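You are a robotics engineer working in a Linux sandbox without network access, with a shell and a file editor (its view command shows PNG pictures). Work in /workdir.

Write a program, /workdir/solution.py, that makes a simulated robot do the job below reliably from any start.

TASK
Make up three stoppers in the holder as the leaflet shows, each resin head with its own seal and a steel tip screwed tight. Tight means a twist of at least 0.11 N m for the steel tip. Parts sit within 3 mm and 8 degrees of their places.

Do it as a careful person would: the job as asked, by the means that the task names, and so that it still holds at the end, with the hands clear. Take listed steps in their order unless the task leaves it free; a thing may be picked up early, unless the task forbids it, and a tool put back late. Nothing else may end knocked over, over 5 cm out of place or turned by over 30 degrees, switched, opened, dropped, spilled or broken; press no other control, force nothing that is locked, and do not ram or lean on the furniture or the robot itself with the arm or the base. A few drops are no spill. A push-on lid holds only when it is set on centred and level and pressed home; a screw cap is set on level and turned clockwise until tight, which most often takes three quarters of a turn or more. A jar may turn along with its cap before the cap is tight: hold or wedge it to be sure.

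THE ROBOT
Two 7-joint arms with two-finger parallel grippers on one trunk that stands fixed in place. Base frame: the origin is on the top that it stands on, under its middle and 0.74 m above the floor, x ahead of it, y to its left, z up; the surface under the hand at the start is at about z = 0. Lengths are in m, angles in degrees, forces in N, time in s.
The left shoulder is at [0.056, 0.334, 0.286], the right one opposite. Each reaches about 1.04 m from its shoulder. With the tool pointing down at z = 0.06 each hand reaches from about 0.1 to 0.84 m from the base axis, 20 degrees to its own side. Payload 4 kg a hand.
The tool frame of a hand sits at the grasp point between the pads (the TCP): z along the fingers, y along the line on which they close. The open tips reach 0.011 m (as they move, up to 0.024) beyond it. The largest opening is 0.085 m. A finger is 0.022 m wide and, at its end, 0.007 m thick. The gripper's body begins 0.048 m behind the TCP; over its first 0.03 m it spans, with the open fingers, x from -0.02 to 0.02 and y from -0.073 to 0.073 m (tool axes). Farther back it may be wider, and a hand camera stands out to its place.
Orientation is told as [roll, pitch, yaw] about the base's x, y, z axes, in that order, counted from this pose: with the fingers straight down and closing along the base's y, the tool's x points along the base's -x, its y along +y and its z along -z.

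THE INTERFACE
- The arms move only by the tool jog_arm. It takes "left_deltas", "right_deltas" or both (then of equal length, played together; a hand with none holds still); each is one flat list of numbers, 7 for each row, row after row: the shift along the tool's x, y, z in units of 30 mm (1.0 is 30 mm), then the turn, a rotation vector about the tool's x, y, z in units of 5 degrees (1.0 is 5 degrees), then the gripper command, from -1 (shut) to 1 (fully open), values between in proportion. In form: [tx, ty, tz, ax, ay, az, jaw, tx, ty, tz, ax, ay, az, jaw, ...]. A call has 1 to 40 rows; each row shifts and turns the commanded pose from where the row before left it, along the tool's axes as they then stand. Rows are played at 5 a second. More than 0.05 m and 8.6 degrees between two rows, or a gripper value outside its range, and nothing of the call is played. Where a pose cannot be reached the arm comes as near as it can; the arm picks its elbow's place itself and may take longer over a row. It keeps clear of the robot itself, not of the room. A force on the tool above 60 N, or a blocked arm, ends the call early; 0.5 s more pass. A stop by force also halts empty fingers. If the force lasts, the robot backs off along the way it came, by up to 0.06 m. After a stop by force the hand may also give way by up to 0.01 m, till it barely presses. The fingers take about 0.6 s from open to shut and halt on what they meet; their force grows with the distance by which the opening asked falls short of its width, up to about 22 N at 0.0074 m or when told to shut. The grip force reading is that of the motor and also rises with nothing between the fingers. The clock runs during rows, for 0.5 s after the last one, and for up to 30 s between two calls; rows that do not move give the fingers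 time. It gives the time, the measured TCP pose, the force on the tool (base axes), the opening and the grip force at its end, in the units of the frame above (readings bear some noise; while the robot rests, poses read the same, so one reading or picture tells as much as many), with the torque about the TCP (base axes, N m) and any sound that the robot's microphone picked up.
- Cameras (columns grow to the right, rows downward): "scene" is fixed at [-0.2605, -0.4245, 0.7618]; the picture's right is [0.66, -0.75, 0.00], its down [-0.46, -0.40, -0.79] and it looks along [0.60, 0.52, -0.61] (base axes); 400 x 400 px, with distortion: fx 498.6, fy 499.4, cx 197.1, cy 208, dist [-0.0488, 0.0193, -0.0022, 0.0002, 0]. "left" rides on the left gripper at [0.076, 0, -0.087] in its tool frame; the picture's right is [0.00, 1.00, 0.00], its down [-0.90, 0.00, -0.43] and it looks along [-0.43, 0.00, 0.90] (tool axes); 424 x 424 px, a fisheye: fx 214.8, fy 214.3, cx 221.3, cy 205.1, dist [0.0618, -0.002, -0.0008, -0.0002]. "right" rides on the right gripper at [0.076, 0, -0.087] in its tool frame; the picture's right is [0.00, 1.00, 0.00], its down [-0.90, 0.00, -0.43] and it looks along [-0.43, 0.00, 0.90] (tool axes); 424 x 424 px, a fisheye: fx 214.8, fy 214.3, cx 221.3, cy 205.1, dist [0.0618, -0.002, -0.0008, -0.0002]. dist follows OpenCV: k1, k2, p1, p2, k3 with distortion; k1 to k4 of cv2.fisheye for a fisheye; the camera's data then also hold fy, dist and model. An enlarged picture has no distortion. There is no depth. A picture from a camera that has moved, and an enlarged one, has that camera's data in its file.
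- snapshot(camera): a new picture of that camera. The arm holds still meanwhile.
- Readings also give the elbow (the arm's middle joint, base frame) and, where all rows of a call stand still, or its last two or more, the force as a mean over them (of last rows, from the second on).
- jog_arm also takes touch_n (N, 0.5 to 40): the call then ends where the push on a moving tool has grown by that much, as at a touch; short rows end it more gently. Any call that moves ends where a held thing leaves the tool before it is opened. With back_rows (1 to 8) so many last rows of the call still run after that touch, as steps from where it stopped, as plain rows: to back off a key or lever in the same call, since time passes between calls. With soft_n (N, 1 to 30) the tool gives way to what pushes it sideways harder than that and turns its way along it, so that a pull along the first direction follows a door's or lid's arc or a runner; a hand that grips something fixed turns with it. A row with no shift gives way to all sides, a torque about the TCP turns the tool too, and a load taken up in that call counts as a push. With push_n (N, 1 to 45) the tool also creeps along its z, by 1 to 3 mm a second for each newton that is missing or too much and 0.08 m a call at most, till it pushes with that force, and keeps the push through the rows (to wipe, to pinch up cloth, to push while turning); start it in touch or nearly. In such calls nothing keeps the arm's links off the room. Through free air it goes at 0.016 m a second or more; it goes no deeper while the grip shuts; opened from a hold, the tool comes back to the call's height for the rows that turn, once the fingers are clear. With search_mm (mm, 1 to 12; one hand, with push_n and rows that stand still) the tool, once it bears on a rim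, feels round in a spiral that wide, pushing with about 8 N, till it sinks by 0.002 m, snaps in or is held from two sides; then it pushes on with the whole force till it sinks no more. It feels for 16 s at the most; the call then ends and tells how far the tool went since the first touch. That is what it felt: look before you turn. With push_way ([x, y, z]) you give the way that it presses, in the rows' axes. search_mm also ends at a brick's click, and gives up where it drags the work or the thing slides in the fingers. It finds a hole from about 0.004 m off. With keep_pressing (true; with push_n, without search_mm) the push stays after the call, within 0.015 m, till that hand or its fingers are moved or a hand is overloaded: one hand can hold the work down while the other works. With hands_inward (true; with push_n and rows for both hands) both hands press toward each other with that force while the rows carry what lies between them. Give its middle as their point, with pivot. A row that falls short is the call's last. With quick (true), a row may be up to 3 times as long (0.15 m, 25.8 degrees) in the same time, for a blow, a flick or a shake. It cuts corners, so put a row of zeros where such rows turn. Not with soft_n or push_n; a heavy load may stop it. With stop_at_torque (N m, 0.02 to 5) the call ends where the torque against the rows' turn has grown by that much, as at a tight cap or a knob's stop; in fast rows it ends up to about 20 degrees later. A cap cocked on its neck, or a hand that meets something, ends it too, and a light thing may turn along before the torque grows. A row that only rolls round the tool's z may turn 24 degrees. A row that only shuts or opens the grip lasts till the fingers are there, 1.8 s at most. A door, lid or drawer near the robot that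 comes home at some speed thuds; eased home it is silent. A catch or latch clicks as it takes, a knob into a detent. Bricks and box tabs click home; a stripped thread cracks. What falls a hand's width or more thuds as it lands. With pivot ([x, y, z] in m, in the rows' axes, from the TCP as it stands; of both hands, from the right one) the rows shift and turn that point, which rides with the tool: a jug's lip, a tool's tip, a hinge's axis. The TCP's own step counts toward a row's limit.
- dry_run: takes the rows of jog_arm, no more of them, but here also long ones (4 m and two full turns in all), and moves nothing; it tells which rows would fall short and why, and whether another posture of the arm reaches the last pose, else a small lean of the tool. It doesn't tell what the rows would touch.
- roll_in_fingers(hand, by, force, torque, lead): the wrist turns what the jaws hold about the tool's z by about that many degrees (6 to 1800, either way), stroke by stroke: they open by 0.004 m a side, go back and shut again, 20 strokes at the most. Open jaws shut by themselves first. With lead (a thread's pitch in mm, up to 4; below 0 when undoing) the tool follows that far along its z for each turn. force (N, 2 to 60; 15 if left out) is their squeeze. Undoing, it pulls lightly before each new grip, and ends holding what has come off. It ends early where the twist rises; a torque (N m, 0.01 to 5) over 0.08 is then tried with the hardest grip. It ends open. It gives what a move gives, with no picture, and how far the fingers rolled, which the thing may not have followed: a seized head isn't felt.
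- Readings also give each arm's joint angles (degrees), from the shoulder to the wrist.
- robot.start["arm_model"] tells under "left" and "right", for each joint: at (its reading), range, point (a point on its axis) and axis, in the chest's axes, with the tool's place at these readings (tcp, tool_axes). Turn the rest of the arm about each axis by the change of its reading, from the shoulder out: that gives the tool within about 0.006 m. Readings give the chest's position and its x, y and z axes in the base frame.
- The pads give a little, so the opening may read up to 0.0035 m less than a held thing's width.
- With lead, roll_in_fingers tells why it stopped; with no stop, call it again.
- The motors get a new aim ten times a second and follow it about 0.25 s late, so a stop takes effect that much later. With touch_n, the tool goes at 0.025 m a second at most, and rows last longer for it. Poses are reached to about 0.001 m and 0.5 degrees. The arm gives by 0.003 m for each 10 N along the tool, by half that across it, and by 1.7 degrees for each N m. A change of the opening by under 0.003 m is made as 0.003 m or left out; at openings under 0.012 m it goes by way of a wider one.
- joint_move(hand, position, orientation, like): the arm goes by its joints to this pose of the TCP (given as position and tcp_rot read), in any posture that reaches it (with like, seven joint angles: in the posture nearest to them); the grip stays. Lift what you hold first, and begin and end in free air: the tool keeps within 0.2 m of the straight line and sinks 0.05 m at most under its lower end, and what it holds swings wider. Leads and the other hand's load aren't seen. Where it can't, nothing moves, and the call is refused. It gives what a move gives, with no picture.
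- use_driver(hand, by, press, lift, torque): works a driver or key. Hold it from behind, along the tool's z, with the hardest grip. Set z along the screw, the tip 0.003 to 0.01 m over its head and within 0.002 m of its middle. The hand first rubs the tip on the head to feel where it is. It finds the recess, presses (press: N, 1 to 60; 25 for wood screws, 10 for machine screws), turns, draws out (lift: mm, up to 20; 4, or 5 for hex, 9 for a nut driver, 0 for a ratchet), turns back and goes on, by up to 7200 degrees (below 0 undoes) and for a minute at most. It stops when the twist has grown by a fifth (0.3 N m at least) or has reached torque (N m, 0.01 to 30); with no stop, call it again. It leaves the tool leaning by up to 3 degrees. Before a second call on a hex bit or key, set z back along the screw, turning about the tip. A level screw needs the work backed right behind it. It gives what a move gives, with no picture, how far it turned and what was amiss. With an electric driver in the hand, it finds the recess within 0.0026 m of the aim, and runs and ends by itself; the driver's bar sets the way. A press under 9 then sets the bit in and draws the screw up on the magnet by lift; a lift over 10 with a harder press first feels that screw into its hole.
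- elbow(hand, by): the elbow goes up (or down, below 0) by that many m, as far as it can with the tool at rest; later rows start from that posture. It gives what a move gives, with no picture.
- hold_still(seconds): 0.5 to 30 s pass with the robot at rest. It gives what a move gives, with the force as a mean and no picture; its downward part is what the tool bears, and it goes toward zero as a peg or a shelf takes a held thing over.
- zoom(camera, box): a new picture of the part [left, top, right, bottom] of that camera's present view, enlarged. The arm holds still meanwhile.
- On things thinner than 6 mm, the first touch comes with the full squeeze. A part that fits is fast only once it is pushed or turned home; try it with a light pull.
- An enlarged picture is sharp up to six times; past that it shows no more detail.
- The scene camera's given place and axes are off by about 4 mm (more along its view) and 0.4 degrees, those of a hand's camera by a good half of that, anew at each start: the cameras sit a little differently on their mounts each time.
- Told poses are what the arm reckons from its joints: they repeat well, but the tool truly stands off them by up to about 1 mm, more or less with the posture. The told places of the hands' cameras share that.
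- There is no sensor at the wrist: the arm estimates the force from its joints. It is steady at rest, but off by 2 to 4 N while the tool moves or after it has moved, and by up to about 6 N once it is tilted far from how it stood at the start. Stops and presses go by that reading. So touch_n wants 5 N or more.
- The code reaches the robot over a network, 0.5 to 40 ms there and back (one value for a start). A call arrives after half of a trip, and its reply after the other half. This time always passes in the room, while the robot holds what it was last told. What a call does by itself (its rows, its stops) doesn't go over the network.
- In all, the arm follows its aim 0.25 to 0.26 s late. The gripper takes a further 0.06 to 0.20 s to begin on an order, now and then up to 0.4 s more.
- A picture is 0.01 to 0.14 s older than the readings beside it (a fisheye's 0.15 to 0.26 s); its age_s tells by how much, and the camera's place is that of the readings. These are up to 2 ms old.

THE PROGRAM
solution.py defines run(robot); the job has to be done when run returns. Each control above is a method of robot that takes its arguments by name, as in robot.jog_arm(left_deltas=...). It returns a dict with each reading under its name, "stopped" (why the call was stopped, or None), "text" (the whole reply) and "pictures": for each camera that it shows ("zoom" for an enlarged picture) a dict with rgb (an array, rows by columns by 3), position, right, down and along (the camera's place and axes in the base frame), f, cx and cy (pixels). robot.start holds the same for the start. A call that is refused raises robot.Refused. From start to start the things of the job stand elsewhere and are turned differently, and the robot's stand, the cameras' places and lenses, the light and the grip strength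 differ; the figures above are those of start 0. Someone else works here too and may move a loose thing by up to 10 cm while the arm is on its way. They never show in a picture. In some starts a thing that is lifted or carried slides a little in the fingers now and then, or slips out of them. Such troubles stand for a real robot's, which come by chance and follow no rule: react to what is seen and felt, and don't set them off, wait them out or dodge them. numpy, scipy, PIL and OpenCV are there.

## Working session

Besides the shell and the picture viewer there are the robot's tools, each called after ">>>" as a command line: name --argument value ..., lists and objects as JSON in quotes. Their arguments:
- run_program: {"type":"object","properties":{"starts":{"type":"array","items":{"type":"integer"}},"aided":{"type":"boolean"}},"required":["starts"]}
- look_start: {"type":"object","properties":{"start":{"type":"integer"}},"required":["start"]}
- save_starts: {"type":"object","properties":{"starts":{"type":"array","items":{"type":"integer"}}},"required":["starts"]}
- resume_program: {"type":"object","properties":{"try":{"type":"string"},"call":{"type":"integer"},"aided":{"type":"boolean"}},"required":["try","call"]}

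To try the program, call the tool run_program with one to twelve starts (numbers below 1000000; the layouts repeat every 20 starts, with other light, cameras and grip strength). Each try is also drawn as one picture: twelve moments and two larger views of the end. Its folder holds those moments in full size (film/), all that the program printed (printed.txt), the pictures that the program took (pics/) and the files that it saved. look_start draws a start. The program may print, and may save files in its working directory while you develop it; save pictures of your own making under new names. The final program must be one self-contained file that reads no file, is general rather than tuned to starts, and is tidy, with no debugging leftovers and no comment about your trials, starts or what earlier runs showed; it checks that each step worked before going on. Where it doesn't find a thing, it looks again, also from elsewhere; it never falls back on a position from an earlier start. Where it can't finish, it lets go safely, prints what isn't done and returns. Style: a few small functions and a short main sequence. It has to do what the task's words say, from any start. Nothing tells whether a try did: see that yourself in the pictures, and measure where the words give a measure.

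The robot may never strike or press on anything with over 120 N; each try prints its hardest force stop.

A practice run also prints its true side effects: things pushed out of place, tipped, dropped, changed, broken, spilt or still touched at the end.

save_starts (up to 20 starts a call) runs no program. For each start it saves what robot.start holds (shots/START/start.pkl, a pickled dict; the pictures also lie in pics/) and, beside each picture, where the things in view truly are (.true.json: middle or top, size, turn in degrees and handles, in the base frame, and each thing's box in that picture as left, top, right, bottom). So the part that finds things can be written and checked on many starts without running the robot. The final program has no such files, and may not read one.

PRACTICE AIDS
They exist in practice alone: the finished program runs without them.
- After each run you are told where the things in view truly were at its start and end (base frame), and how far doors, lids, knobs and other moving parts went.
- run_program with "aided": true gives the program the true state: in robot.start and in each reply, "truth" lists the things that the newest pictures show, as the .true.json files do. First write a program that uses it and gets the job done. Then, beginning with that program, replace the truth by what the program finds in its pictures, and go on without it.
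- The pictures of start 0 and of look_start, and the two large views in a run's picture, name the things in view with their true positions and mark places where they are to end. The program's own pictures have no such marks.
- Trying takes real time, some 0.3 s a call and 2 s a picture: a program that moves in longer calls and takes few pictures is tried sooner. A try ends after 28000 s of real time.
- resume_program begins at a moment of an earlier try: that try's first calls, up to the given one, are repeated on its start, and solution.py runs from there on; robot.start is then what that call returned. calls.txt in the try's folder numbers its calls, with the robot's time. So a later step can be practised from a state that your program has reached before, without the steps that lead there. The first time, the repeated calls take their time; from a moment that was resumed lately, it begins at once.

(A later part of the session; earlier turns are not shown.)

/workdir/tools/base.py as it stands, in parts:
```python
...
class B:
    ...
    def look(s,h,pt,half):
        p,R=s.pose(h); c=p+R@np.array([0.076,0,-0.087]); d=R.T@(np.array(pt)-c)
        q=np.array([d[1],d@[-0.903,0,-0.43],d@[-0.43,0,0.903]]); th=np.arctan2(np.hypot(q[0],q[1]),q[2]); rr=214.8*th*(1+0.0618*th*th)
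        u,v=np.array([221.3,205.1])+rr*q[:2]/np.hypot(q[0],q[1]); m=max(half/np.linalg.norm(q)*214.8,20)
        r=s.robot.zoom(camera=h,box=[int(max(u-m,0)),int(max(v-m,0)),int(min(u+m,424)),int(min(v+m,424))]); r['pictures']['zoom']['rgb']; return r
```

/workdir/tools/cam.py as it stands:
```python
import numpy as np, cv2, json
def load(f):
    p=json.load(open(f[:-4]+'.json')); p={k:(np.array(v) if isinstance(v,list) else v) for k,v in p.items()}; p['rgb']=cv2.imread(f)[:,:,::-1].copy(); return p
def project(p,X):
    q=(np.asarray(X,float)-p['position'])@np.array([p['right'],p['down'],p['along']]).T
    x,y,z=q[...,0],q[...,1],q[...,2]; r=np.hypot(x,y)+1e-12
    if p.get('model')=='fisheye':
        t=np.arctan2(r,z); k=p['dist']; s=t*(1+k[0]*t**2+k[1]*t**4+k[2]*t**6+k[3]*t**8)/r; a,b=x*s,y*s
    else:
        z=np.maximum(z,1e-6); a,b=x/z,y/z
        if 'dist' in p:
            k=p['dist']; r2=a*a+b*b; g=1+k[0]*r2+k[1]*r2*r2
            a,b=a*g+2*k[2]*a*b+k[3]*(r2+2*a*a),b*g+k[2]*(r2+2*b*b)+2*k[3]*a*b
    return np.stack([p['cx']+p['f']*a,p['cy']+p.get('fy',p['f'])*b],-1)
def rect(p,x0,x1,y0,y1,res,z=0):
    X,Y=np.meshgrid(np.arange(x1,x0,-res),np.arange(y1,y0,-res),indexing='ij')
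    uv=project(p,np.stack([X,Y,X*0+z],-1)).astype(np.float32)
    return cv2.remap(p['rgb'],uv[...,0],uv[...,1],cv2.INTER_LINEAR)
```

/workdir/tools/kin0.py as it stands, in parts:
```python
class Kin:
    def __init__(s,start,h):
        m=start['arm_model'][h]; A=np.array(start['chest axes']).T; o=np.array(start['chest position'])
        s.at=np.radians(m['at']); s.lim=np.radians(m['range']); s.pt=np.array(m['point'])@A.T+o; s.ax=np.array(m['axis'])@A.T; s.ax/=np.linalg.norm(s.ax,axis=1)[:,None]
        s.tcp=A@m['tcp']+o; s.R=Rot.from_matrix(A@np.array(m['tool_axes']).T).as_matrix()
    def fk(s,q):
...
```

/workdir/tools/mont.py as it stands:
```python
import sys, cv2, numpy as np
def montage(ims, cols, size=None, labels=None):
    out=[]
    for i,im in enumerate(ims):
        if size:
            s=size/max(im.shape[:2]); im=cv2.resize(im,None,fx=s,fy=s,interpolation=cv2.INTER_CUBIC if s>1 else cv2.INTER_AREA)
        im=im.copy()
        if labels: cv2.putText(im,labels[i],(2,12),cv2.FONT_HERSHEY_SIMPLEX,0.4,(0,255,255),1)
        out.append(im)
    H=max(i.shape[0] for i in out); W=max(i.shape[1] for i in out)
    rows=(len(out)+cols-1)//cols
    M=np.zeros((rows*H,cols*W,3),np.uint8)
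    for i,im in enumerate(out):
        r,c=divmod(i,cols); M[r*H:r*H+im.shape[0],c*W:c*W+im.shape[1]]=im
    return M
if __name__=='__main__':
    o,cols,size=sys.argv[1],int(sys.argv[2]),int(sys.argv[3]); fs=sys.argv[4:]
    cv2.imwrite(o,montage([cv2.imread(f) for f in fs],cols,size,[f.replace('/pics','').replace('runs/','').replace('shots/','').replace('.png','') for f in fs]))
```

```bash
cd /workdir
mkdir -p src; cat > src/1_parts.py <<'EOF'
"""Make up three bottle stoppers in their holder: heads, then seals, then steel tips.

The hand cameras find the holder, the leaflet and the parts by their outlines. Every arm
posture and path is checked against a model of the room that is built from those pictures.
A part that can't be taken from straight above, such as a tip on its side, is first stood on
a free spot of the bench. Lengths are in metres, angles in degrees, joints in radians.
"""
from dataclasses import dataclass, replace

import cv2
import numpy as np
from scipy.spatial.transform import Rotation

UP = np.array([0.0, 0.0, 1.0])
FINGERS_DOWN = np.diag([-1.0, 1.0, -1.0])
HANDS = ("left", "right")
FULL_OPENING = 0.085
FINGER_HALF = 0.011

HOLDER_SIZE = np.array([0.068, 0.224, 0.027])
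POCKET_PITCH = 0.072
LEAFLET_WIDTH, LEAFLET_DEPTH, LEAFLET_HEIGHT = 0.42, 0.135, 0.265


class Failed(Exception):
    """A step did not work out; it may be tried again after a new look."""


def turn(axis, degrees):
    return Rotation.from_euler(axis, degrees, degrees=True).as_matrix()


def attitude(yaw, tilt=0.0):
    """Tool axes for a yaw and a tilt about the closing line; below 0 the camera is low."""
    return turn("z", yaw) @ turn("y", tilt) @ FINGERS_DOWN


def finger_reach(opening):
    """How far the finger tips stand beyond the TCP."""
    return 0.0237 - 2.1 * (opening - 0.008) ** 2


@dataclass(frozen=True)
class Kind:
    """One sort of part: its shape, its colour and how it sits in a stopper."""
    name: str
    profile: tuple      # (half width, height) pairs from the base up
    flats: int          # 0 for a round part
    tint: tuple         # log(red / green) and log(blue / green), less those of the bench
    length: float
    grip: float         # finger tips over the base, when it is held upright
    entry: float        # height of the base where it meets its pocket or stud
    seat: float         # height of the base where it comes to rest there
    pitches: tuple      # how far its axis dips when it lies on its side

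    @property
    def width(self):
        return 2 * max(half for half, _ in self.profile)

    def corners(self):
        count = self.flats or 24
        angles = (np.arange(count) + 0.5) * 2 * np.pi / count
        ring = np.c_[np.cos(angles), np.sin(angles), np.zeros(count)]
        ring /= np.cos(np.pi / count) if self.flats else 1.0
        return np.vstack([ring * half + UP * height for half, height in self.profile])


def head(name, width, flats, tint):
    profile = ((width / 2, 0.0), (width / 2, 0.0245), (width / 2 - 0.0015, 0.026))
    return Kind(name, profile, flats, tint, 0.055, 0.015, 0.027, 0.015, (0,))


def seal(name, tint):
    profile = ((0.0095, 0.0), (0.011, 0.003), (0.011, 0.019), (0.0095, 0.022))
    return Kind(name, profile, 0, tint, 0.022, 0.004, 0.070, 0.041, (0,))


HEADS = (head("square head", 0.032, 4, (0.4, -1.2)),
         head("six-sided head", 0.036, 6, (-1.3, 0.25)),
         head("eight-sided head", 0.036, 8, (0.4, 1.1)))
SEALS = (seal("black seal", (-0.25, 0.3)),
         seal("white seal", (-0.25, 0.25)),
         seal("red seal", (1.0, 0.15)))
TIP = Kind("steel tip", ((0.009, 0.0), (0.01, 0.0015), (0.01, 0.013), (0.009, 0.018),
                         (0.0068, 0.024), (0.0038, 0.0295), (0.0015, 0.031)),
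           0, (-0.2, 0.2), 0.031, 0.0025, 0.070, 0.066, (8, 13, 22))
TIP_HOME = 0.063


@dataclass(frozen=True, eq=False)
class Part:
    """A part at rest: upright with a flat facing yaw, or on its side pointing to yaw."""
    kind: Kind
    foot: np.ndarray    # the point of the surface under the middle of its base
    yaw: float = 0.0
    pitch: float = None

    @property
    def lying(self):
        return self.pitch is not None

    @property
    def axes(self):
        return turn("z", self.yaw) @ turn("y", 90 + self.pitch if self.lying else 0)

    @property
    def base(self):
        return self.foot - UP * (self.kind.corners() @ self.axes[2]).min()

    @property
    def middle(self):
        return self.base + self.axes[:, 2] * self.kind.profile[-1][1] / 2

    def corners(self):
        return self.kind.corners() @ self.axes.T + self.base

    def moved(self, shift):
        return replace(self, foot=self.foot + shift)

    def bounds(self):
        """An upright cylinder round the part, as x, y, radius and top."""
        ends = np.vstack([self.corners(), self.base + self.axes[:, 2] * self.kind.length])
        radius = np.linalg.norm((ends - self.middle)[:, :2], axis=1).max()
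        return [*self.middle[:2], radius, ends[:, 2].max()]


@dataclass(frozen=True, eq=False)
class Slab:
    """Where the holder's middle, or the middle of the leaflet's front edge, is."""
    foot: np.ndarray
    yaw: float

    def local(self, points):
        return (points - self.foot) @ turn("z", self.yaw)

    def world(self, points):
        return np.asarray(points) @ turn("z", self.yaw).T + self.foot

    def moved(self, shift):
        return replace(self, foot=self.foot + shift)


EOF
cat > src/2_arm.py <<'EOF'
class Arm:
    """Kinematics of one arm, and the balls that stand for it in clearance checks."""
    SWIVELS = np.radians([0, -20, 20, -45, 45, -70, 70])
    LINK_RADII = np.array([0.062, 0.055, 0.05, 0.05, 0.055, 0.062, 0.052, 0.05, 0.05, 0.056])

    def __init__(self, start, name):
        model = start["arm_model"][name]
        chest, origin = np.array(start["chest axes"]), np.array(start["chest position"])
        self.at, self.limits = np.radians(model["at"]), np.radians(model["range"])
        self.points = np.array(model["point"]) @ chest + origin
        self.spins = np.array(model["axis"]) @ chest
        self.spins /= np.linalg.norm(self.spins, axis=1, keepdims=True)
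        self.tcp = np.array(model["tcp"]) @ chest + origin
        self.tool = Rotation.from_matrix((np.array(model["tool_axes"]) @ chest).T).as_matrix()
        tcp, tool, points, spins = (x[0] for x in self.forward(np.zeros((1, 7))))
        self.straight, self.signs, self.shoulder = tool, np.sign(spins.sum(axis=1)), points[1]
        self.upper, self.fore, self.hand = np.diff([*points[[1, 3, 5], 2], tcp[2]])

    def forward(self, q):
        """TCP, tool axes, joint places and joint axes for each row of joint angles."""
        axes, shift = np.tile(np.eye(3), (len(q), 1, 1)), np.zeros((len(q), 3))
        points, spins = [], []
        for point, spin, angle in zip(self.points, self.spins, (q - self.at).T):
            points.append(axes @ point + shift)
            spins.append(axes @ spin)
            axes = axes @ Rotation.from_rotvec(np.outer(angle, spin)).as_matrix()
            shift = points[-1] - axes @ point
        return axes @ self.tcp + shift, axes @ self.tool, np.stack(points, 1), np.stack(spins, 1)

    def follow(self, q, places, axes, steps=6):
        """Joint angles for the poses by least motion from q, and whether they get there."""
        for _ in range(steps):
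            tcp, tool, points, spins = self.forward(q)
            twist = Rotation.from_matrix(axes @ tool.transpose(0, 2, 1)).as_rotvec()
            error = np.c_[places - tcp, 0.3 * twist]
            rates = np.concatenate([np.cross(spins, tcp[:, None] - points), 0.3 * spins], 2)
            gram = rates.transpose(0, 2, 1) @ rates + 1e-4 * np.eye(6)
            q = q + np.clip(rates @ np.linalg.solve(gram, error[..., None]), -0.3, 0.3)[..., 0]
        return q, (np.linalg.norm(error, axis=1) < 5e-4) & (self.slack(q) > 0.015)

    def slack(self, q):
        return np.minimum(q - self.limits[:, 0], self.limits[:, 1] - q).min(axis=1)

    def postures(self, places, axes):
        """Rough joint angles for each pose, elbow swung and wrist flipped, and whose they are."""
        swivels = len(self.SWIVELS)
        which = np.repeat(np.arange(len(places)), swivels)
        swivel = np.tile(self.SWIVELS, len(places))[:, None]
        line = (places - self.hand * axes[:, :, 2] - self.shoulder)[which]
        span = np.linalg.norm(line, axis=1, keepdims=True)
        line /= span
        side = np.cross(UP, line)
        side /= np.linalg.norm(side, axis=1, keepdims=True) + 1e-9
        out = np.cos(swivel) * np.cross(line, side) + np.sin(swivel) * side
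        rise, inner = (np.arccos(np.clip((a * a + b * b - c * c) / (2 * a * b), -0.999, 0.999))
                       for a, b, c in ((self.upper, span, self.fore), (self.upper, self.fore, span)))
        along, across = np.cos(rise) * line + np.sin(rise) * out, np.sin(rise) * line - np.cos(rise) * out
        upper = np.stack([across, np.cross(along, across), along], 2)
        fore = upper @ Rotation.from_rotvec((np.pi - inner) * [0, 1, 0]).as_matrix()
        shoulder = euler_zyz(upper)
        shoulder = np.where(np.abs(shoulder[0][:, 2:]) < 2.0, *shoulder)
        wrists = euler_zyz(fore.transpose(0, 2, 1) @ axes[which] @ self.straight.T)
        q = np.vstack([np.c_[shoulder, np.pi - inner, wrist] for wrist in wrists]) * self.signs
        near = np.tile(span[:, 0] < self.upper + self.fore, 2) & (self.slack(q) > -0.1)
        return q[near], np.tile(which, 2)[near]

    def balls(self, q, opening, load=0.0):
        """Centres and radii: first the links, then the hand from the wrist to the finger tips."""
        tcp, tool, points, _ = self.forward(q)
        links = [points[:, a] + share * (points[:, b] - points[:, a])
                 for a, b, shares in ((1, 3, (0, 0.2, 0.4, 0.6, 0.8)), (3, 5, (0, 0.25, 0.5, 0.75, 1)))
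                 for share in shares]
        hand = hand_balls(opening, load)
        centres = tcp[:, None] + hand[:, :3] @ tool.transpose(0, 2, 1)
        return np.concatenate([np.stack(links, 1), centres], 1), np.r_[self.LINK_RADII, hand[:, 3]]


def euler_zyz(axes):
    """Both sets of angles about z, y and z that give these axes."""
    first = np.c_[np.arctan2(axes[:, 1, 2], axes[:, 0, 2]), np.arccos(np.clip(axes[:, 2, 2], -1, 1)),
                  np.arctan2(axes[:, 2, 1], -axes[:, 2, 0])]
    second = first * [1, -1, 1] - np.sign(first) * [np.pi, 0, np.pi]
    return first, second


def hand_balls(opening, load):
    """The wrist, the cameras, the gripper and its load as x, y, z and radius in the tool frame."""
    pad, tip = opening / 2, finger_reach(opening)
    half = [(0.0055, pad + 0.0045, tip - 0.0055, 0.0055), (-0.0055, pad + 0.0045, tip - 0.0055, 0.0055),
            (0.004, pad + 0.008, tip - 0.017, 0.0095), (-0.004, pad + 0.008, tip - 0.017, 0.0095),
            (0.0, pad + 0.012, tip - 0.036, 0.018), (0.0, pad / 2 + 0.032, -0.038, 0.022),
            (0.0, 0.04, -0.066, 0.025), (0.06, 0.028, -0.153, 0.024)]
    middle = [(0.0, 0.0, -0.255, 0.05), (0.0, 0.0, -0.205, 0.05), (0.0, 0.0, -0.155, 0.05),
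              (0.0, 0.0, -0.108, 0.043), (0.0, 0.0, -0.07, 0.032), (0.078, 0.0, -0.1, 0.026),
              (0.0, 0.0, 0.02 if load else -0.07, load)]
    return np.vstack([middle, half, np.array(half) * [1, -1, 1, 1]])


def box_distance(points, low, high):
    outside = np.maximum(low - points, points - high)
    return np.linalg.norm(np.maximum(outside, 0), axis=-1) + np.minimum(outside.max(axis=-1), 0)


def rod_distance(points, start, end):
    start, line = np.asarray(start), np.subtract(end, start)
    share = np.clip((points - start) @ line / (line @ line), 0, 1)
    return np.linalg.norm(points - start - share[..., None] * line, axis=-1)


class Room:
    """What is known to stand on the bench."""

    def __init__(self):
        self.holder = self.leaflet = None
        self.loose = []         # parts that are still to be fitted
        self.others = []        # where small things stand that are no parts
        self.fitted = [[], [], []]

    def pocket(self, index):
        return self.holder.world([0.0, (1 - index) * POCKET_PITCH, 0.0])

    def floor(self, point):
        """Height of the surface at this place."""
        on_holder = np.all(np.abs(self.holder.local(point))[:2] < HOLDER_SIZE[:2] / 2)
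        return HOLDER_SIZE[2] if on_holder else 0.0

    def furniture_distance(self, points):
        """To the leaflet and the holder, and to whatever may stand outside the work area."""
        if self.leaflet is None:
            return np.minimum(np.maximum(points[..., 2] - LEAFLET_HEIGHT, 0.3 - points[..., 0]),
                              points[..., 2] - 0.1)
        x, y, z = np.moveaxis(self.leaflet.local(points), -1, 0)
        slope = np.array([-LEAFLET_HEIGHT, LEAFLET_DEPTH]) / np.hypot(LEAFLET_HEIGHT, LEAFLET_DEPTH)
        leaflet = np.maximum.reduce([slope[0] * x + slope[1] * z, np.abs(y) - LEAFLET_WIDTH / 2,
                                     z - LEAFLET_HEIGHT]) - 0.008
        holder = box_distance(self.holder.local(points), -HOLDER_SIZE / 2, HOLDER_SIZE * [0.5, 0.5, 1])
        x, y, z = np.moveaxis(points - self.holder.foot, -1, 0)
        clutter = np.maximum(z - 0.07, 0.45 - np.abs(y))
        behind = np.maximum(z - 0.3, np.minimum(0.3 - x, np.maximum(0.1 - x, 0.52 - np.abs(y))))
        return np.minimum.reduce([leaflet, holder, clutter, behind, 0.42 - x, 0.74 + y])

    def things_distance(self, points, ignore=None):
        parts = [part for part in self.loose + sum(self.fitted, []) if part is not ignore]
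        cylinders = [part.bounds() for part in parts] + [[x, y, 0.02, 0.05] for x, y, _ in self.others]
        distance, low = np.ones(points.shape[:-1]), points[..., 2] < 0.2
        if cylinders:
            x, y, radius, top = np.array(cylinders).T
            near = points[low][:, None]
            beside, above = np.hypot(near[..., 0] - x, near[..., 1] - y) - radius, near[..., 2] - top
            distance[low] = (np.hypot(np.maximum(beside, 0), np.maximum(above, 0))
                             + np.minimum(np.maximum(beside, above), 0)).min(axis=1)
        return distance


EOF
cat > src/3_motion.py <<'EOF'
@dataclass(frozen=True, eq=False)
class Aim:
    """A pose of the tool, the pose from which it is approached, and how little it is liked."""
    place: np.ndarray
    axes: np.ndarray
    approach: np.ndarray
    cost: float = 0.0
    part: Part = None       # the part as it will stand, if the pose is for putting it down


@dataclass(frozen=True, eq=False)
class Plan:
    """An aim with the hand for it and the arm's posture at the start of the approach."""
    hand: str
    aim: Aim
    posture: np.ndarray
    cost: float


class Body:
    """The robot's two arms, moved so that they keep clear of the room and of each other."""
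    PARKED = np.radians([-120, -5, 0, 120, 0, 60, 90])

    def __init__(self, robot, room):
        self.robot, self.room, self.state = robot, room, dict(robot.start)
        self.arms = {hand: Arm(robot.start, hand) for hand in HANDS}
        self.opening = {hand: FULL_OPENING for hand in HANDS}
        self.load = {hand: None for hand in HANDS}
        self.dice = np.random.default_rng(0)

    def call(self, control, **arguments):
        try:
            reply = getattr(self.robot, control)(**arguments)
        except self.robot.Refused as refusal:
            raise Failed(f"{control} was refused: {refusal}") from refusal
        self.state.update(reply)
        for hand, kind in self.load.items():
            if kind and self.width(hand) < kind.width - 0.005:
                self.load[hand] = None
                raise Failed(f"the {kind.name} slipped out of the fingers")
        return reply

    def pose(self, hand):
        return np.array(self.state[f"{hand}_position"]), turn("xyz", self.state[f"{hand}_tcp_rot"]) @ FINGERS_DOWN

    def joints(self, hand):
        return np.radians(self.state[f"{hand}_joint angles"])

    def width(self, hand):
        return self.state[f"{hand}_gripper_width"]

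    def robot_distance(self, points, hands=HANDS):
        """To the trunk and the arms' feet and, as they now stand, to the arms of these hands."""
        gaps = [box_distance(points, np.array([-0.1, -0.035, 0.07]), np.array([0.08, 0.035, 0.125])),
                rod_distance(points, (0, 0, -0.05), (0, 0, 0.04)) - 0.05,
                rod_distance(points, (0, 0, 0.1), (-0.26, 0, 1.1)) - 0.025]
        gaps += [rod_distance(points, arm.shoulder * [1, 1, 0], arm.shoulder) - 0.052 for arm in self.arms.values()]
        for hand in hands:
            centres, radii = self.arms[hand].balls(self.joints(hand)[None], self.width(hand))
            gaps += [np.linalg.norm(points - centre, axis=-1) - radius
                     for centre, radius in zip(centres[0], radii) if radius > 0.02]
        return np.minimum.reduce(gaps)

    def clearance(self, hand, q, opening, load=0.0, ignore=None, alone=False):
        """For each posture the least gap, to the room and (less a margin) to the robot."""
        centres, radii = self.arms[hand].balls(q, opening, load)
        room = np.minimum(self.room.furniture_distance(centres), self.room.things_distance(centres, ignore))
        bench = centres[..., 2] - radii + np.where(radii < 0.02, 0.01, -0.005)
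        others = [] if alone else [other for other in HANDS if other != hand]
        robot = self.robot_distance(centres[:, 3:], others) - radii[3:] - 0.008
        own = np.linalg.norm(centres[:, :5, None] - centres[:, None, 10:], axis=-1) - radii[:5, None] - radii[10:]
        return np.minimum.reduce([gap.reshape(len(q), -1).min(axis=1)
                                  for gap in (room - radii, bench, robot, own - 0.008)])

    def plans(self, aims, opening, hands=HANDS, ignore=None):
        """The aims that can be reached and approached with room to spare, the best first."""
        found = []
        places, axes, approaches = (np.array([getattr(aim, name) for aim in aims])
                                    for name in ("place", "axes", "approach"))
        for hand in hands if aims else ():
            arm = self.arms[hand]
            q, which = arm.postures(places, axes)
            gap, slack = np.ones(len(q)), np.ones(len(q))
            for share in (0.0, 0.3, 0.65, 1.0) if approaches.any() else (0.0,):
                if len(q):
                    q, reached = arm.follow(q, (places + share * approaches)[which], axes[which])
                    gap = np.minimum(gap, self.clearance(hand, q, opening, ignore=ignore, alone=True))
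                    slack = np.minimum(slack, arm.slack(q))
                    q, which, gap, slack = (x[reached & (gap > 0)] for x in (q, which, gap, slack))
            costs = (0.25 * np.abs(q - self.joints(hand)).max(axis=1) + 0.4 * np.abs(q[:, 2])
                     + 0.3 * (np.abs(q[:, 4]) > 1.8) + 6 * np.maximum(0.25 - slack, 0)
                     + 2 * np.maximum(0.8 - q[:, 3], 0) + 150 * np.maximum(0.01 - gap, 0))
            for index in np.unique(which):
                best = np.argmin(np.where(which == index, costs, np.inf))
                found.append(Plan(hand, aims[index], q[best], costs[best] + aims[index].cost))
        return sorted(found, key=lambda plan: plan.cost)

    def route(self, hand, goal):
        """Postures that lead to the goal on clear straight lines in joint space."""
        arm, start = self.arms[hand], self.joints(hand)
        opening, load = max(self.width(hand), 0.02), 0.028 if self.load[hand] else 0.0
        ends = self.clearance(hand, np.array([start, goal]), opening, load)
        for spread in (0.0, 0.15, 0.25, 0.4, 0.4, 0.6, 0.6, 0.9, 0.9):
            count = 40 if spread else 1
            detour = spread * (self.dice.normal(size=(count, 1, 7)) + 0.5 * self.dice.normal(size=(count, 2, 7)))
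            vias = start + np.array([[0.25], [0.75]]) * (goal - start) + detour
            vias = np.clip(vias, arm.limits[:, 0] + 0.05, arm.limits[:, 1] - 0.05) if spread else vias
            ways = np.concatenate([np.tile(start, (count, 1, 1)), vias, np.tile(goal, (count, 1, 1))], 1)
            for way in sorted(ways, key=lambda way: np.linalg.norm(np.diff(way, axis=0), axis=1).sum()):
                q = np.vstack([subdivide(a, b, 0.05) for a, b in zip(way, way[1:])])
                from_ends = np.abs(q[:, None] - [start, goal]).max(axis=2)
                needed = np.minimum(0.025, (ends - 0.003 + 0.05 * from_ends).min(axis=1))
                if np.all(self.clearance(hand, q, opening, load) > needed):
                    return way if spread else way[[0, -1]]
        raise Failed(f"there is no clear way for the {hand} arm")

    def travel(self, hand, goal):
        way = self.route(hand, goal)
        for q in np.vstack([subdivide(a, b, 0.9) for a, b in zip(way, way[1:])]):
            tcp, tool, _, _ = self.arms[hand].forward(q[None])
            angles = Rotation.from_matrix(tool[0] @ FINGERS_DOWN).as_euler("xyz", degrees=True)
            reply = self.call("joint_move", hand=hand, position=tcp[0].tolist(),
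                              orientation=angles.tolist(), like=np.degrees(q).tolist())
            if reply["stopped"]:
                raise Failed(f"the {hand} arm was stopped on its way: {reply['stopped']}")

    def park(self, hand):
        if np.abs(self.joints(hand) - self.PARKED).max() > 0.5:
            self.travel(hand, self.PARKED)

    def go_to(self, plans):
        """Go to the start of the first plan whose approach the robot also finds to be in reach."""
        for plan in plans[:6]:
            self.park(HANDS[plan.hand == "left"])
            try:
                self.travel(plan.hand, plan.posture)
            except Failed:
                if np.abs(self.joints(plan.hand) - plan.posture).max() > 0 and self.state["stopped"]:
                    raise
                continue
            rows = self.rows(plan.hand, plan.aim.place, plan.aim.axes, 0.02)
            if not plan.aim.approach.any() or "fall short" not in self.robot.dry_run(**rows)["text"]:
                return plan
        raise Failed("no posture reaches the place")

    def rows(self, hand, place, axes, step):
        """Arguments for jog_arm that lead straight to a pose."""
        tcp, tool = self.pose(hand)
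        twist = Rotation.from_matrix(tool.T @ axes).as_rotvec(degrees=True)
        count = int(np.clip(np.ceil(max(np.linalg.norm(place - tcp) / step, np.linalg.norm(twist) / 6)), 1, 40))
        rows = []
        for _ in range(count):
            rows += [*(place - tcp) @ tool / count / 0.03, *twist / count / 5, self.jaw(hand)]
            tool = tool @ Rotation.from_rotvec(twist / count, degrees=True).as_matrix()
        return {f"{hand}_deltas": [float(x) for x in rows]}

    def jaw(self, hand):
        return 2 * self.opening[hand] / FULL_OPENING - 1

    def jog(self, hand, place, axes=None, step=0.015, **options):
        axes = self.pose(hand)[1] if axes is None else axes
        return self.call("jog_arm", **self.rows(hand, place, axes, step), **options)

    def stay(self, hand, count=1, **options):
        return self.call("jog_arm", **{f"{hand}_deltas": [0, 0, 0, 0, 0, 0, self.jaw(hand)] * count}, **options)

    def set_jaws(self, hand, opening):
        self.opening[hand], self.load[hand] = opening, None
        self.stay(hand)

    def feel_down(self, hand, place, axes, force=7):
        """Move slowly to the pose till the tool bears on something; tells how far short it ends."""
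        for _ in range(4):
            before = self.pose(hand)[0][2]
            stopped = self.jog(hand, place, axes, 0.003, touch_n=force)["stopped"]
            short = self.pose(hand)[0][2] - place[2]
            if not stopped or short < 0.004 or before - place[2] - short < 0.001:
                break
        return short


def subdivide(start, end, step):
    count = max(1, int(np.ceil(np.abs(end - start).max() / step)))
    return np.linspace(start, end, count + 1)[1:]


EOF
python3 - <<'EOF'
import sys,pickle,time; sys.path.insert(0,'/workdir/tools')
exec(''.join(open(f'/workdir/src/{n}.py').read() for n in('1_parts','2_arm','3_motion')))
from cam import load, project
s=pickle.load(open('/workdir/shots/0/start.pkl','rb'))
for h in HANDS:
    a=Arm(s,h); print(a.signs,a.shoulder,a.upper,a.fore,a.hand)
    P=np.array([[0.3,0.0,0.05],[0.4,0.1,0.1]]); A=np.array([attitude(30,0),attitude(100,40)])
    q,w=a.postures(P,A); x,R,_,_=a.forward(q); print(len(q),np.abs(x-P[w]).max(),np.abs(R-A[w]).max()); q,ok=a.follow(q,P[w],A[w]); print(ok.mean())
# overlay balls on scene zooms
from mont import montage
ims=[]
for f,st in (('runs/002_start0/pics/001_zoom.png',0),('shots/4/pics/000_scene.png',4),('shots/2/pics/000_scene.png',2)):
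    s=pickle.load(open(f'/workdir/shots/{st}/start.pkl','rb')); p=load('/workdir/'+f); im=cv2.resize(p['rgb'][:,:,::-1],None,fx=1.4,fy=1.4)
    for h in HANDS:
        c,r=Arm(s,h).balls(np.radians(s[h+'_joint angles'])[None],0.085)
        for cc,rr in zip(c[0],r):
            u=project(p,cc)*1.4; cv2.circle(im,(int(u[0]),int(u[1])),int(1.4*rr*p['f']/((cc-p['position'])@p['along'])),(0,255,0),1)
    ims.append(im)
cv2.imwrite('/workdir/tmp/m.png',montage(ims,3))
EOF
```

```text
[-1.  1.  1.  1.  1.  1.  1.] [0.05999915 0.33541464 0.286     ] 0.42070656742373264 0.31439361806442345 0.3094999671468779
28 0.012844052602281941 0.0008815936927513424
0.9285714285714286
[ 1.  1. -1.  1. -1.  1. -1.] [ 0.06019306 -0.33530971  0.286     ] 0.420791793061988 0.31437464545205973 0.30950101152761156
26 0.012767054141229806 0.0008412042032315825
0.8846153846153846
```

View /workdir/tmp/m.png

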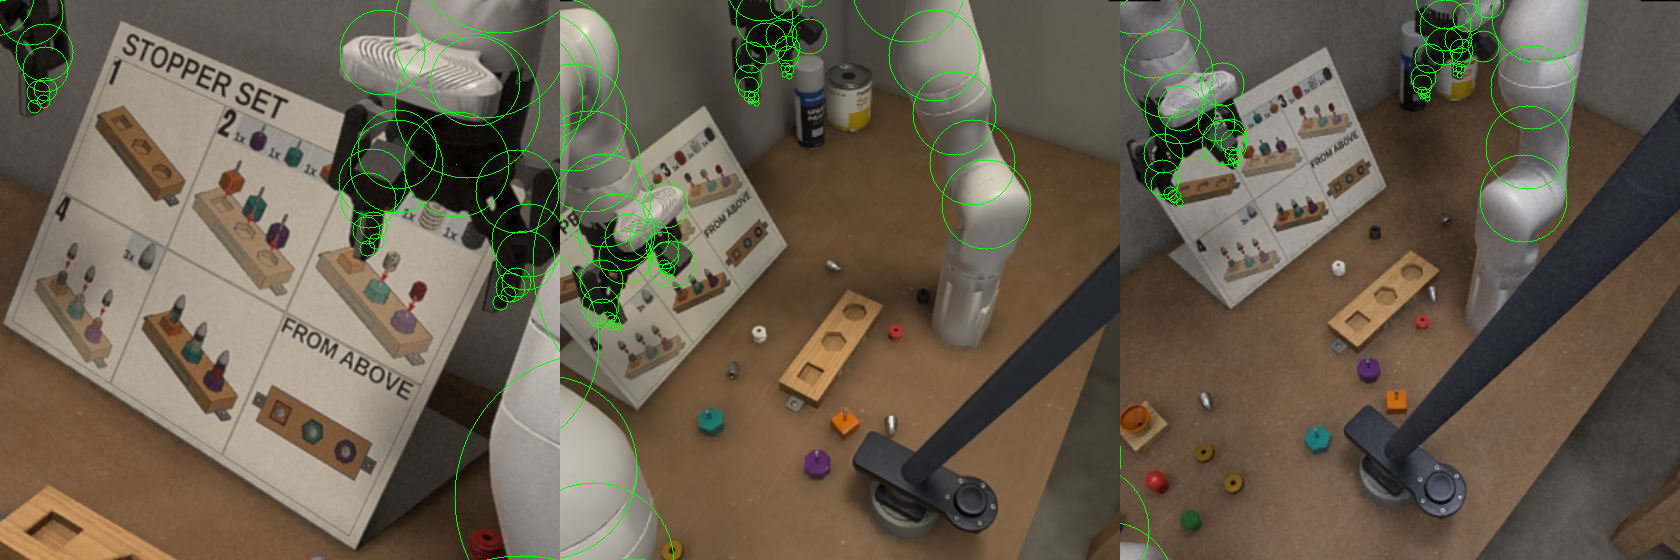

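```bash
cd /workdir; sed -i 's/(0.0, 0.04, -0.066, 0.025), (0.06/(0.0, pad \/ 3 + 0.036, -0.066, 0.025), (0.06/' src/2_arm.py
cat > src/5_eyes.py <<'EOF'
class Eyes:
    """The hand cameras: brings one over a place and takes enlarged pictures."""
    SIGHT = turn("y", -10) @ UP     # a line of sight in the tool frame that passes the fingers

    def __init__(self, body):
        self.body, self.room = body, body.room
        self.lens, self.mount, self.offset = {}, {}, {hand: np.zeros(3) for hand in HANDS}
        for hand in HANDS:
            lens, (tcp, tool) = body.robot.start["pictures"][hand], body.pose(hand)
            self.lens[hand] = lens
            self.mount[hand] = ((lens["position"] - tcp) @ tool,
                                np.array([lens["right"], lens["down"], lens["along"]]) @ tool)

    def viewpoints(self, point, distance, yaws=range(0, 360, 30), hands=HANDS):
        """Plans for a free view of the point, the steepest first."""
        aims = []
        for yaw in yaws:
            for tilt in (10, -2, 22, -15, 35, -30):
                axes = attitude(yaw, tilt)
                sight = axes @ self.SIGHT
                line = point - np.outer(np.arange(0.05, distance, 0.02), sight)
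                if self.body.robot_distance(line, ()).min() > 0.012:
                    place = point - distance * sight - axes @ self.mount[hands[0]][0]
                    aims.append(Aim(place, axes, np.zeros(3), abs(tilt - 10) / 20))
        return self.body.plans(aims, FULL_OPENING, hands)

    def zoom(self, hand, point, radius):
        """An enlarged picture of what lies within the radius round the point."""
        (tcp, tool), (eye, axes), lens = self.body.pose(hand), self.mount[hand], self.lens[hand]
        ray = axes @ ((point - tcp) @ tool - eye)
        angle = np.arctan2(np.hypot(*ray[:2]), ray[2])
        reach = lens["f"] * angle * (1 + lens["dist"][0] * angle ** 2)
        middle = np.array([lens["cx"], lens["cy"]]) + reach * ray[:2] / (np.hypot(*ray[:2]) + 1e-9)
        half = max(lens["f"] * np.arctan(radius / np.linalg.norm(ray)), 16)
        middle = np.clip(middle, half, len(lens["rgb"]) - half)
        box = np.r_[middle - half, middle + half].round().astype(int).tolist()
        return Picture(self.body.call("zoom", camera=hand, box=box)["pictures"]["zoom"], self.offset[hand])

    def settle(self):
        self.body.call("hold_still", seconds=0.5)

    def look_at(self, point, distance, radius, **choices):
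        hand = self.body.go_to(self.viewpoints(point, distance, **choices)).hand
        self.settle()
        return hand, self.zoom(hand, point, radius)


EOF
cat > src/4_vision.py <<'EOF'
class Picture:
    """An enlarged picture with its camera, whose place is mended by a known offset."""

    def __init__(self, data, offset):
        self.axes = np.array([data["right"], data["down"], data["along"]])
        self.eye = data["position"] + offset @ self.axes
        self.f, self.centre = data["f"], np.array([data["cx"], data["cy"]])
        self.rgb = np.asarray(data["rgb"])


EOF
cat > tmp/collect.py <<'EOF'
import time, json
def run(robot):
    room=Room(); body=Body(robot,room); eyes=Eyes(body); log=[]
    T={t['name']+str(t['centre']):t for t in robot.start['truth']}
    def note(tag):
        log.append(tag); print(tag, round(body.state['time_s']), round(time.process_time()), flush=True)
    for hand in HANDS:
        tcp,_=body.pose(hand); body.jog(hand,np.array([tcp[0]-0.03,tcp[1],max(tcp[2],0.33)]),step=0.03); body.jog(hand,np.array([0.32,tcp[1],0.35]),step=0.03)
    hand,pic=eyes.look_at(np.array([0.33,-0.1,0]),0.55,0.45,yaws=(0,)); note('overview')
    T.update({t['name']+str(t['centre']):t for t in body.state['truth']})
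    L=[t for t in T.values() if t['name']=='leaflet'][0]; yaw=L['yaw']+90
    room.leaflet=Slab(np.array([*L['centre'][:2],0])-turn('z',yaw)@[0.0965,0,0],yaw)
    HY={0:.46,1:.21,2:.21,3:.46,4:.26,5:.46,6:.31,7:.41,8:.36,9:.41,10:.26,11:.36,12:.31,13:.21,14:.46,15:.36,16:.26,17:.16,18:.26,19:.31}
    LX={0:.591,1:.507,2:.515,3:.618,4:.52,5:.602,6:.562,7:.556,8:.466,9:.564,10:.587,11:.61,12:.616,13:.615,14:.599,15:.507,16:.618,17:.564,18:.563,19:.584}
    LY={0:.118,1:-.107,2:-.238,3:-.003,4:-.13,5:.015,6:-.098,7:-.026,8:-.136,9:-.025,10:-.273,11:-.072,12:-.195,13:-.263,14:-.024,15:-.195,16:-.191,17:-.275,18:-.16,19:-.241}
    HX=[.44,.34,.34,.44,.34,.44,.39,.39,.34,.39,.44,.44,.44,.44,.44,.39,.44,.39,.39,.44]
    k=min(range(20),key=lambda i:abs(LX[i]-L['centre'][0])+abs(LY[i]-L['centre'][1]))
    room.holder=Slab(np.array([HX[k]-0.12,HY[k]-0.435,0]),0.0)
    for hand in HANDS:
        for yaws in (range(-150,0,30),range(30,180,30)):
            eyes.look_at(room.holder.foot+0.027*UP,0.28,0.135,yaws=yaws,hands=(hand,)); note('holder '+hand)
    for dy,x in ((-0.28,0.17),(-0.28,0.4),(0,0.4),(0,0.17),(0.26,0.17),(0.26,0.4)):
        c=np.array([x,room.holder.foot[1]+dy,0]); hand,pic=eyes.look_at(c,0.48,0.18); note('tile')
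        for t in body.state['truth']:
            T[t['name']+str(t['centre'])]=t
            if any(w in t['name'] for w in('resin','seal','steel')) and np.abs(np.array(t['centre'])-c)[:2].max()<0.15:
                eyes.zoom(hand,np.array(t['centre']),0.045); note('far '+t['name'])
    for t in sorted(T.values(),key=lambda t:-t['centre'][1]):
        if any(w in t['name'] for w in('resin','seal','steel')):
            eyes.look_at(np.array(t['centre'])+[0.004,-0.003,0],0.23,0.045); note('near '+t['name'])
    json.dump({'log':log,'truth':list(T.values()),'holder':room.holder.foot.tolist()},open('log.json','w'))
EOF
cat src/[1-5]*.py tmp/collect.py > solution.py
```

```text
(no output)
```

>>> run_program --starts '[1,8,17]' --aided true

```text
start 1: the program ran to its end; ended at 117 s after 91 calls; force stops 0; side effects: none; picture: runs/011_start1/film.png
truly, at the start (base frame, m): square resin head middle [0.235, 0.017, 0.028], turned 83.0 degrees; ribbed seal middle [0.26, -0.393, 0.011], turned -134.0 degrees; six-sided resin head middle [0.357, 0.091, 0.028], turned 38.0 degrees; ribbed seal middle [0.341, -0.212, 0.011], turned -171.0 degrees; eight-sided resin head middle [0.166, -0.071, 0.028], turned -168.0 degrees; ribbed seal middle [0.102, -0.396, 0.011], turned -100.0 degrees; steel tip middle [0.35, -0.28, 0.009], turned -130.0 degrees; steel tip middle [0.097, -0.182, 0.009], turned 68.0 degrees; steel tip middle [0.34, -0.501, 0.009], turned -152.0 degrees; leaflet middle [0.507, -0.107, 0.133], turned -93.0 degrees; lid middle [0.565, -0.705, 0.173], turned -115.0 degrees; spray can middle [0.565, -0.705, 0.089], turned -115.0 degrees; pouring funnel middle [0.34, 0.21, 0.027], turned 90.0 degrees
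truly, at the end (base frame, m): square resin head middle [0.235, 0.017, 0.028], turned 83.0 degrees; ribbed seal middle [0.26, -0.393, 0.011], turned -134.0 degrees; six-sided resin head middle [0.357, 0.091, 0.028], turned 38.0 degrees; ribbed seal middle [0.341, -0.212, 0.011], turned -171.0 degrees; eight-sided resin head middle [0.166, -0.071, 0.028], turned -168.0 degrees; ribbed seal middle [0.102, -0.396, 0.011], turned -100.0 degrees; steel tip middle [0.35, -0.28, 0.009], turned -130.0 degrees; steel tip middle [0.097, -0.182, 0.009], turned 68.0 degrees; steel tip middle [0.34, -0.501, 0.009], turned -152.0 degrees; lid middle [0.565, -0.705, 0.173], turned -115.0 degrees; spray can middle [0.565, -0.705, 0.089], turned -115.0 degrees; gloss paint tin middle [0.535, -0.825, 0.059], turned -80.0 degrees; mould box base middle [0.22, 0.545, 0.049], turned -90.0 degrees; faceted stopper pattern middle [0.165, 0.325, 0.023], turned -90.0 degrees
overview 23 1
holder left 27 1
holder left 31 1
holder right 53 1
holder right 58 1
tile 64 1
far ribbed seal 64 1
far ribbed seal 64 1
tile 69 1
far ribbed seal 69 1
far steel tip 69 1
tile 73 1
far ribbed seal 73 1
far steel tip 73 1
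tile 76 1
far steel tip 76 1
tile 80 2
far square resin head 80 2
far eight-sided resin head 80 2
tile 83 2
far six-sided resin head 83 2
near six-sided resin head 88 2
near square resin head 92 2
near eight-sided resin head 94 2
near steel tip 97 2
near ribbed seal 102 2
near steel tip 104 2
near ribbed seal 107 2
near ribbed seal 112 3
near steel tip 117 3

start 8: the program ran to its end; ended at 146 s after 106 calls; force stops 0; side effects: none; picture: runs/011_start8/film.png
truly, at the start (base frame, m): square resin head middle [0.263, 0.163, 0.028], turned 2.0 degrees; ribbed seal middle [0.099, -0.173, 0.011], turned -79.0 degrees; six-sided resin head middle [0.073, 0.087, 0.028], turned -119.0 degrees; ribbed seal middle [0.085, -0.121, 0.011], turned 112.0 degrees; eight-sided resin head middle [0.147, 0.109, 0.028], turned 138.0 degrees; steel tip middle [0.076, -0.059, 0.009], turned 3.0 degrees; steel tip middle [0.165, -0.041, 0.009], turned 84.0 degrees; steel tip middle [0.298, -0.166, 0.009], turned -133.0 degrees; leaflet middle [0.466, -0.136, 0.133], turned -77.0 degrees; pouring funnel middle [0.34, 0.36, 0.027], turned 90.0 degrees; funnel block middle [0.34, 0.36, 0.01], turned -90.0 degrees; locating dome middle [0.375, 0.44, 0.009], turned 90.0 degrees; locating dome middle [0.32, 0.44, 0.009], turned 90.0 degrees; thumb nut middle [0.235, 0.32, 0.008], turned 90.0 degrees; ball stopper pattern middle [0.245, 0.395, 0.022], turned -90.0 degrees; locating dome middle [0.375, 0.495, 0.009], turned 90.0 degrees
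truly, at the end (base frame, m): square resin head middle [0.263, 0.163, 0.028], turned 2.0 degrees; ribbed seal middle [0.099, -0.173, 0.011], turned -79.0 degrees; six-sided resin head middle [0.073, 0.087, 0.028], turned -119.0 degrees; ribbed seal middle [0.085, -0.121, 0.011], turned 112.0 degrees; eight-sided resin head middle [0.147, 0.109, 0.028], turned 138.0 degrees; ribbed seal middle [0.02, -0.087, 0.011], turned 131.0 degrees; steel tip middle [0.165, -0.041, 0.009], turned 84.0 degrees; steel tip middle [0.298, -0.166, 0.009], turned -133.0 degrees; leaflet middle [0.466, -0.136, 0.133], turned -77.0 degrees
overview 18 0
holder left 41 1
holder left 45 1
holder right 66 1
holder right 72 1
tile 78 1
tile 82 1
tile 86 1
far steel tip 86 1
tile 88 1
far ribbed seal 88 1
far ribbed seal 88 1
far steel tip 88 1
far steel tip 88 1
far steel tip 88 1
tile 92 1
far square resin head 92 1
far six-sided resin head 92 1
far eight-sided resin head 92 1
tile 96 2
far square resin head 96 2
near square resin head 100 2
near eight-sided resin head 102 2
near six-sided resin head 105 2
near steel tip 111 2
near steel tip 114 2
near ribbed seal 138 2
near ribbed seal 140 3
near steel tip 143 3
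near ribbed seal 146 3

start 17: the program ran to its end; ended at 114 s after 90 calls; force stops 0; side effects: none; picture: runs/011_start17/film.png
truly, at the start (base frame, m): square resin head middle [0.083, -0.107, 0.028], turned -3.0 degrees; ribbed seal middle [0.393, -0.381, 0.011], turned -2.0 degrees; six-sided resin head middle [0.258, 0.016, 0.028], turned 157.0 degrees; ribbed seal middle [0.138, -0.362, 0.011], turned -25.0 degrees; eight-sided resin head middle [0.361, -0.038, 0.028], turned 26.0 degrees; ribbed seal middle [0.34, -0.285, 0.011], turned 131.0 degrees; steel tip middle [0.343, -0.389, 0.009], turned 98.0 degrees; steel tip middle [0.395, -0.435, 0.009], turned 27.0 degrees; steel tip middle [0.414, -0.281, 0.009], turned 108.0 degrees; lid middle [0.615, -0.755, 0.173], turned -115.0 degrees; spray can middle [0.615, -0.755, 0.089], turned -115.0 degrees; leaflet middle [0.564, -0.275, 0.133], turned -90.0 degrees; pouring funnel middle [0.39, 0.16, 0.027], turned 90.0 degrees; funnel block middle [0.39, 0.16, 0.01], turned -90.0 degrees; gloss paint tin middle [0.585, -0.875, 0.059], turned -80.0 degrees; locating dome middle [0.425, 0.24, 0.009], turned 90.0 degrees
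truly, at the end (base frame, m): square resin head middle [0.083, -0.107, 0.028], turned -3.0 degrees; ribbed seal middle [0.393, -0.381, 0.011], turned -2.0 degrees; six-sided resin head middle [0.258, 0.016, 0.028], turned 157.0 degrees; ribbed seal middle [0.138, -0.362, 0.011], turned -25.0 degrees; eight-sided resin head middle [0.361, -0.038, 0.028], turned 26.0 degrees; ribbed seal middle [0.34, -0.285, 0.011], turned 131.0 degrees; steel tip middle [0.343, -0.389, 0.009], turned 98.0 degrees; steel tip middle [0.395, -0.435, 0.009], turned 27.0 degrees; steel tip middle [0.414, -0.281, 0.009], turned 108.0 degrees; leaflet middle [0.564, -0.275, 0.133], turned -90.0 degrees; lid middle [0.615, -0.755, 0.173], turned -115.0 degrees; spray can middle [0.615, -0.755, 0.089], turned -115.0 degrees; gloss paint tin middle [0.585, -0.875, 0.059], turned -80.0 degrees; mould box base middle [0.27, 0.495, 0.049], turned -90.0 degrees
overview 23 0
holder left 26 0
holder left 30 1
holder right 51 1
holder right 58 1
tile 64 1
tile 68 1
far steel tip 68 1
tile 71 1
far ribbed seal 71 1
far ribbed seal 71 1
far steel tip 71 1
far steel tip 71 1
tile 75 1
far ribbed seal 75 1
tile 80 1
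far square resin head 80 1
far six-sided resin head 80 1
tile 84 1
far six-sided resin head 84 1
far eight-sided resin head 84 1
near six-sided resin head 87 1
near eight-sided resin head 90 2
near square resin head 93 2
near steel tip 98 2
near ribbed seal 101 2
near ribbed seal 105 2
near ribbed seal 109 2
near steel tip 111 2
near steel tip 114 2
```

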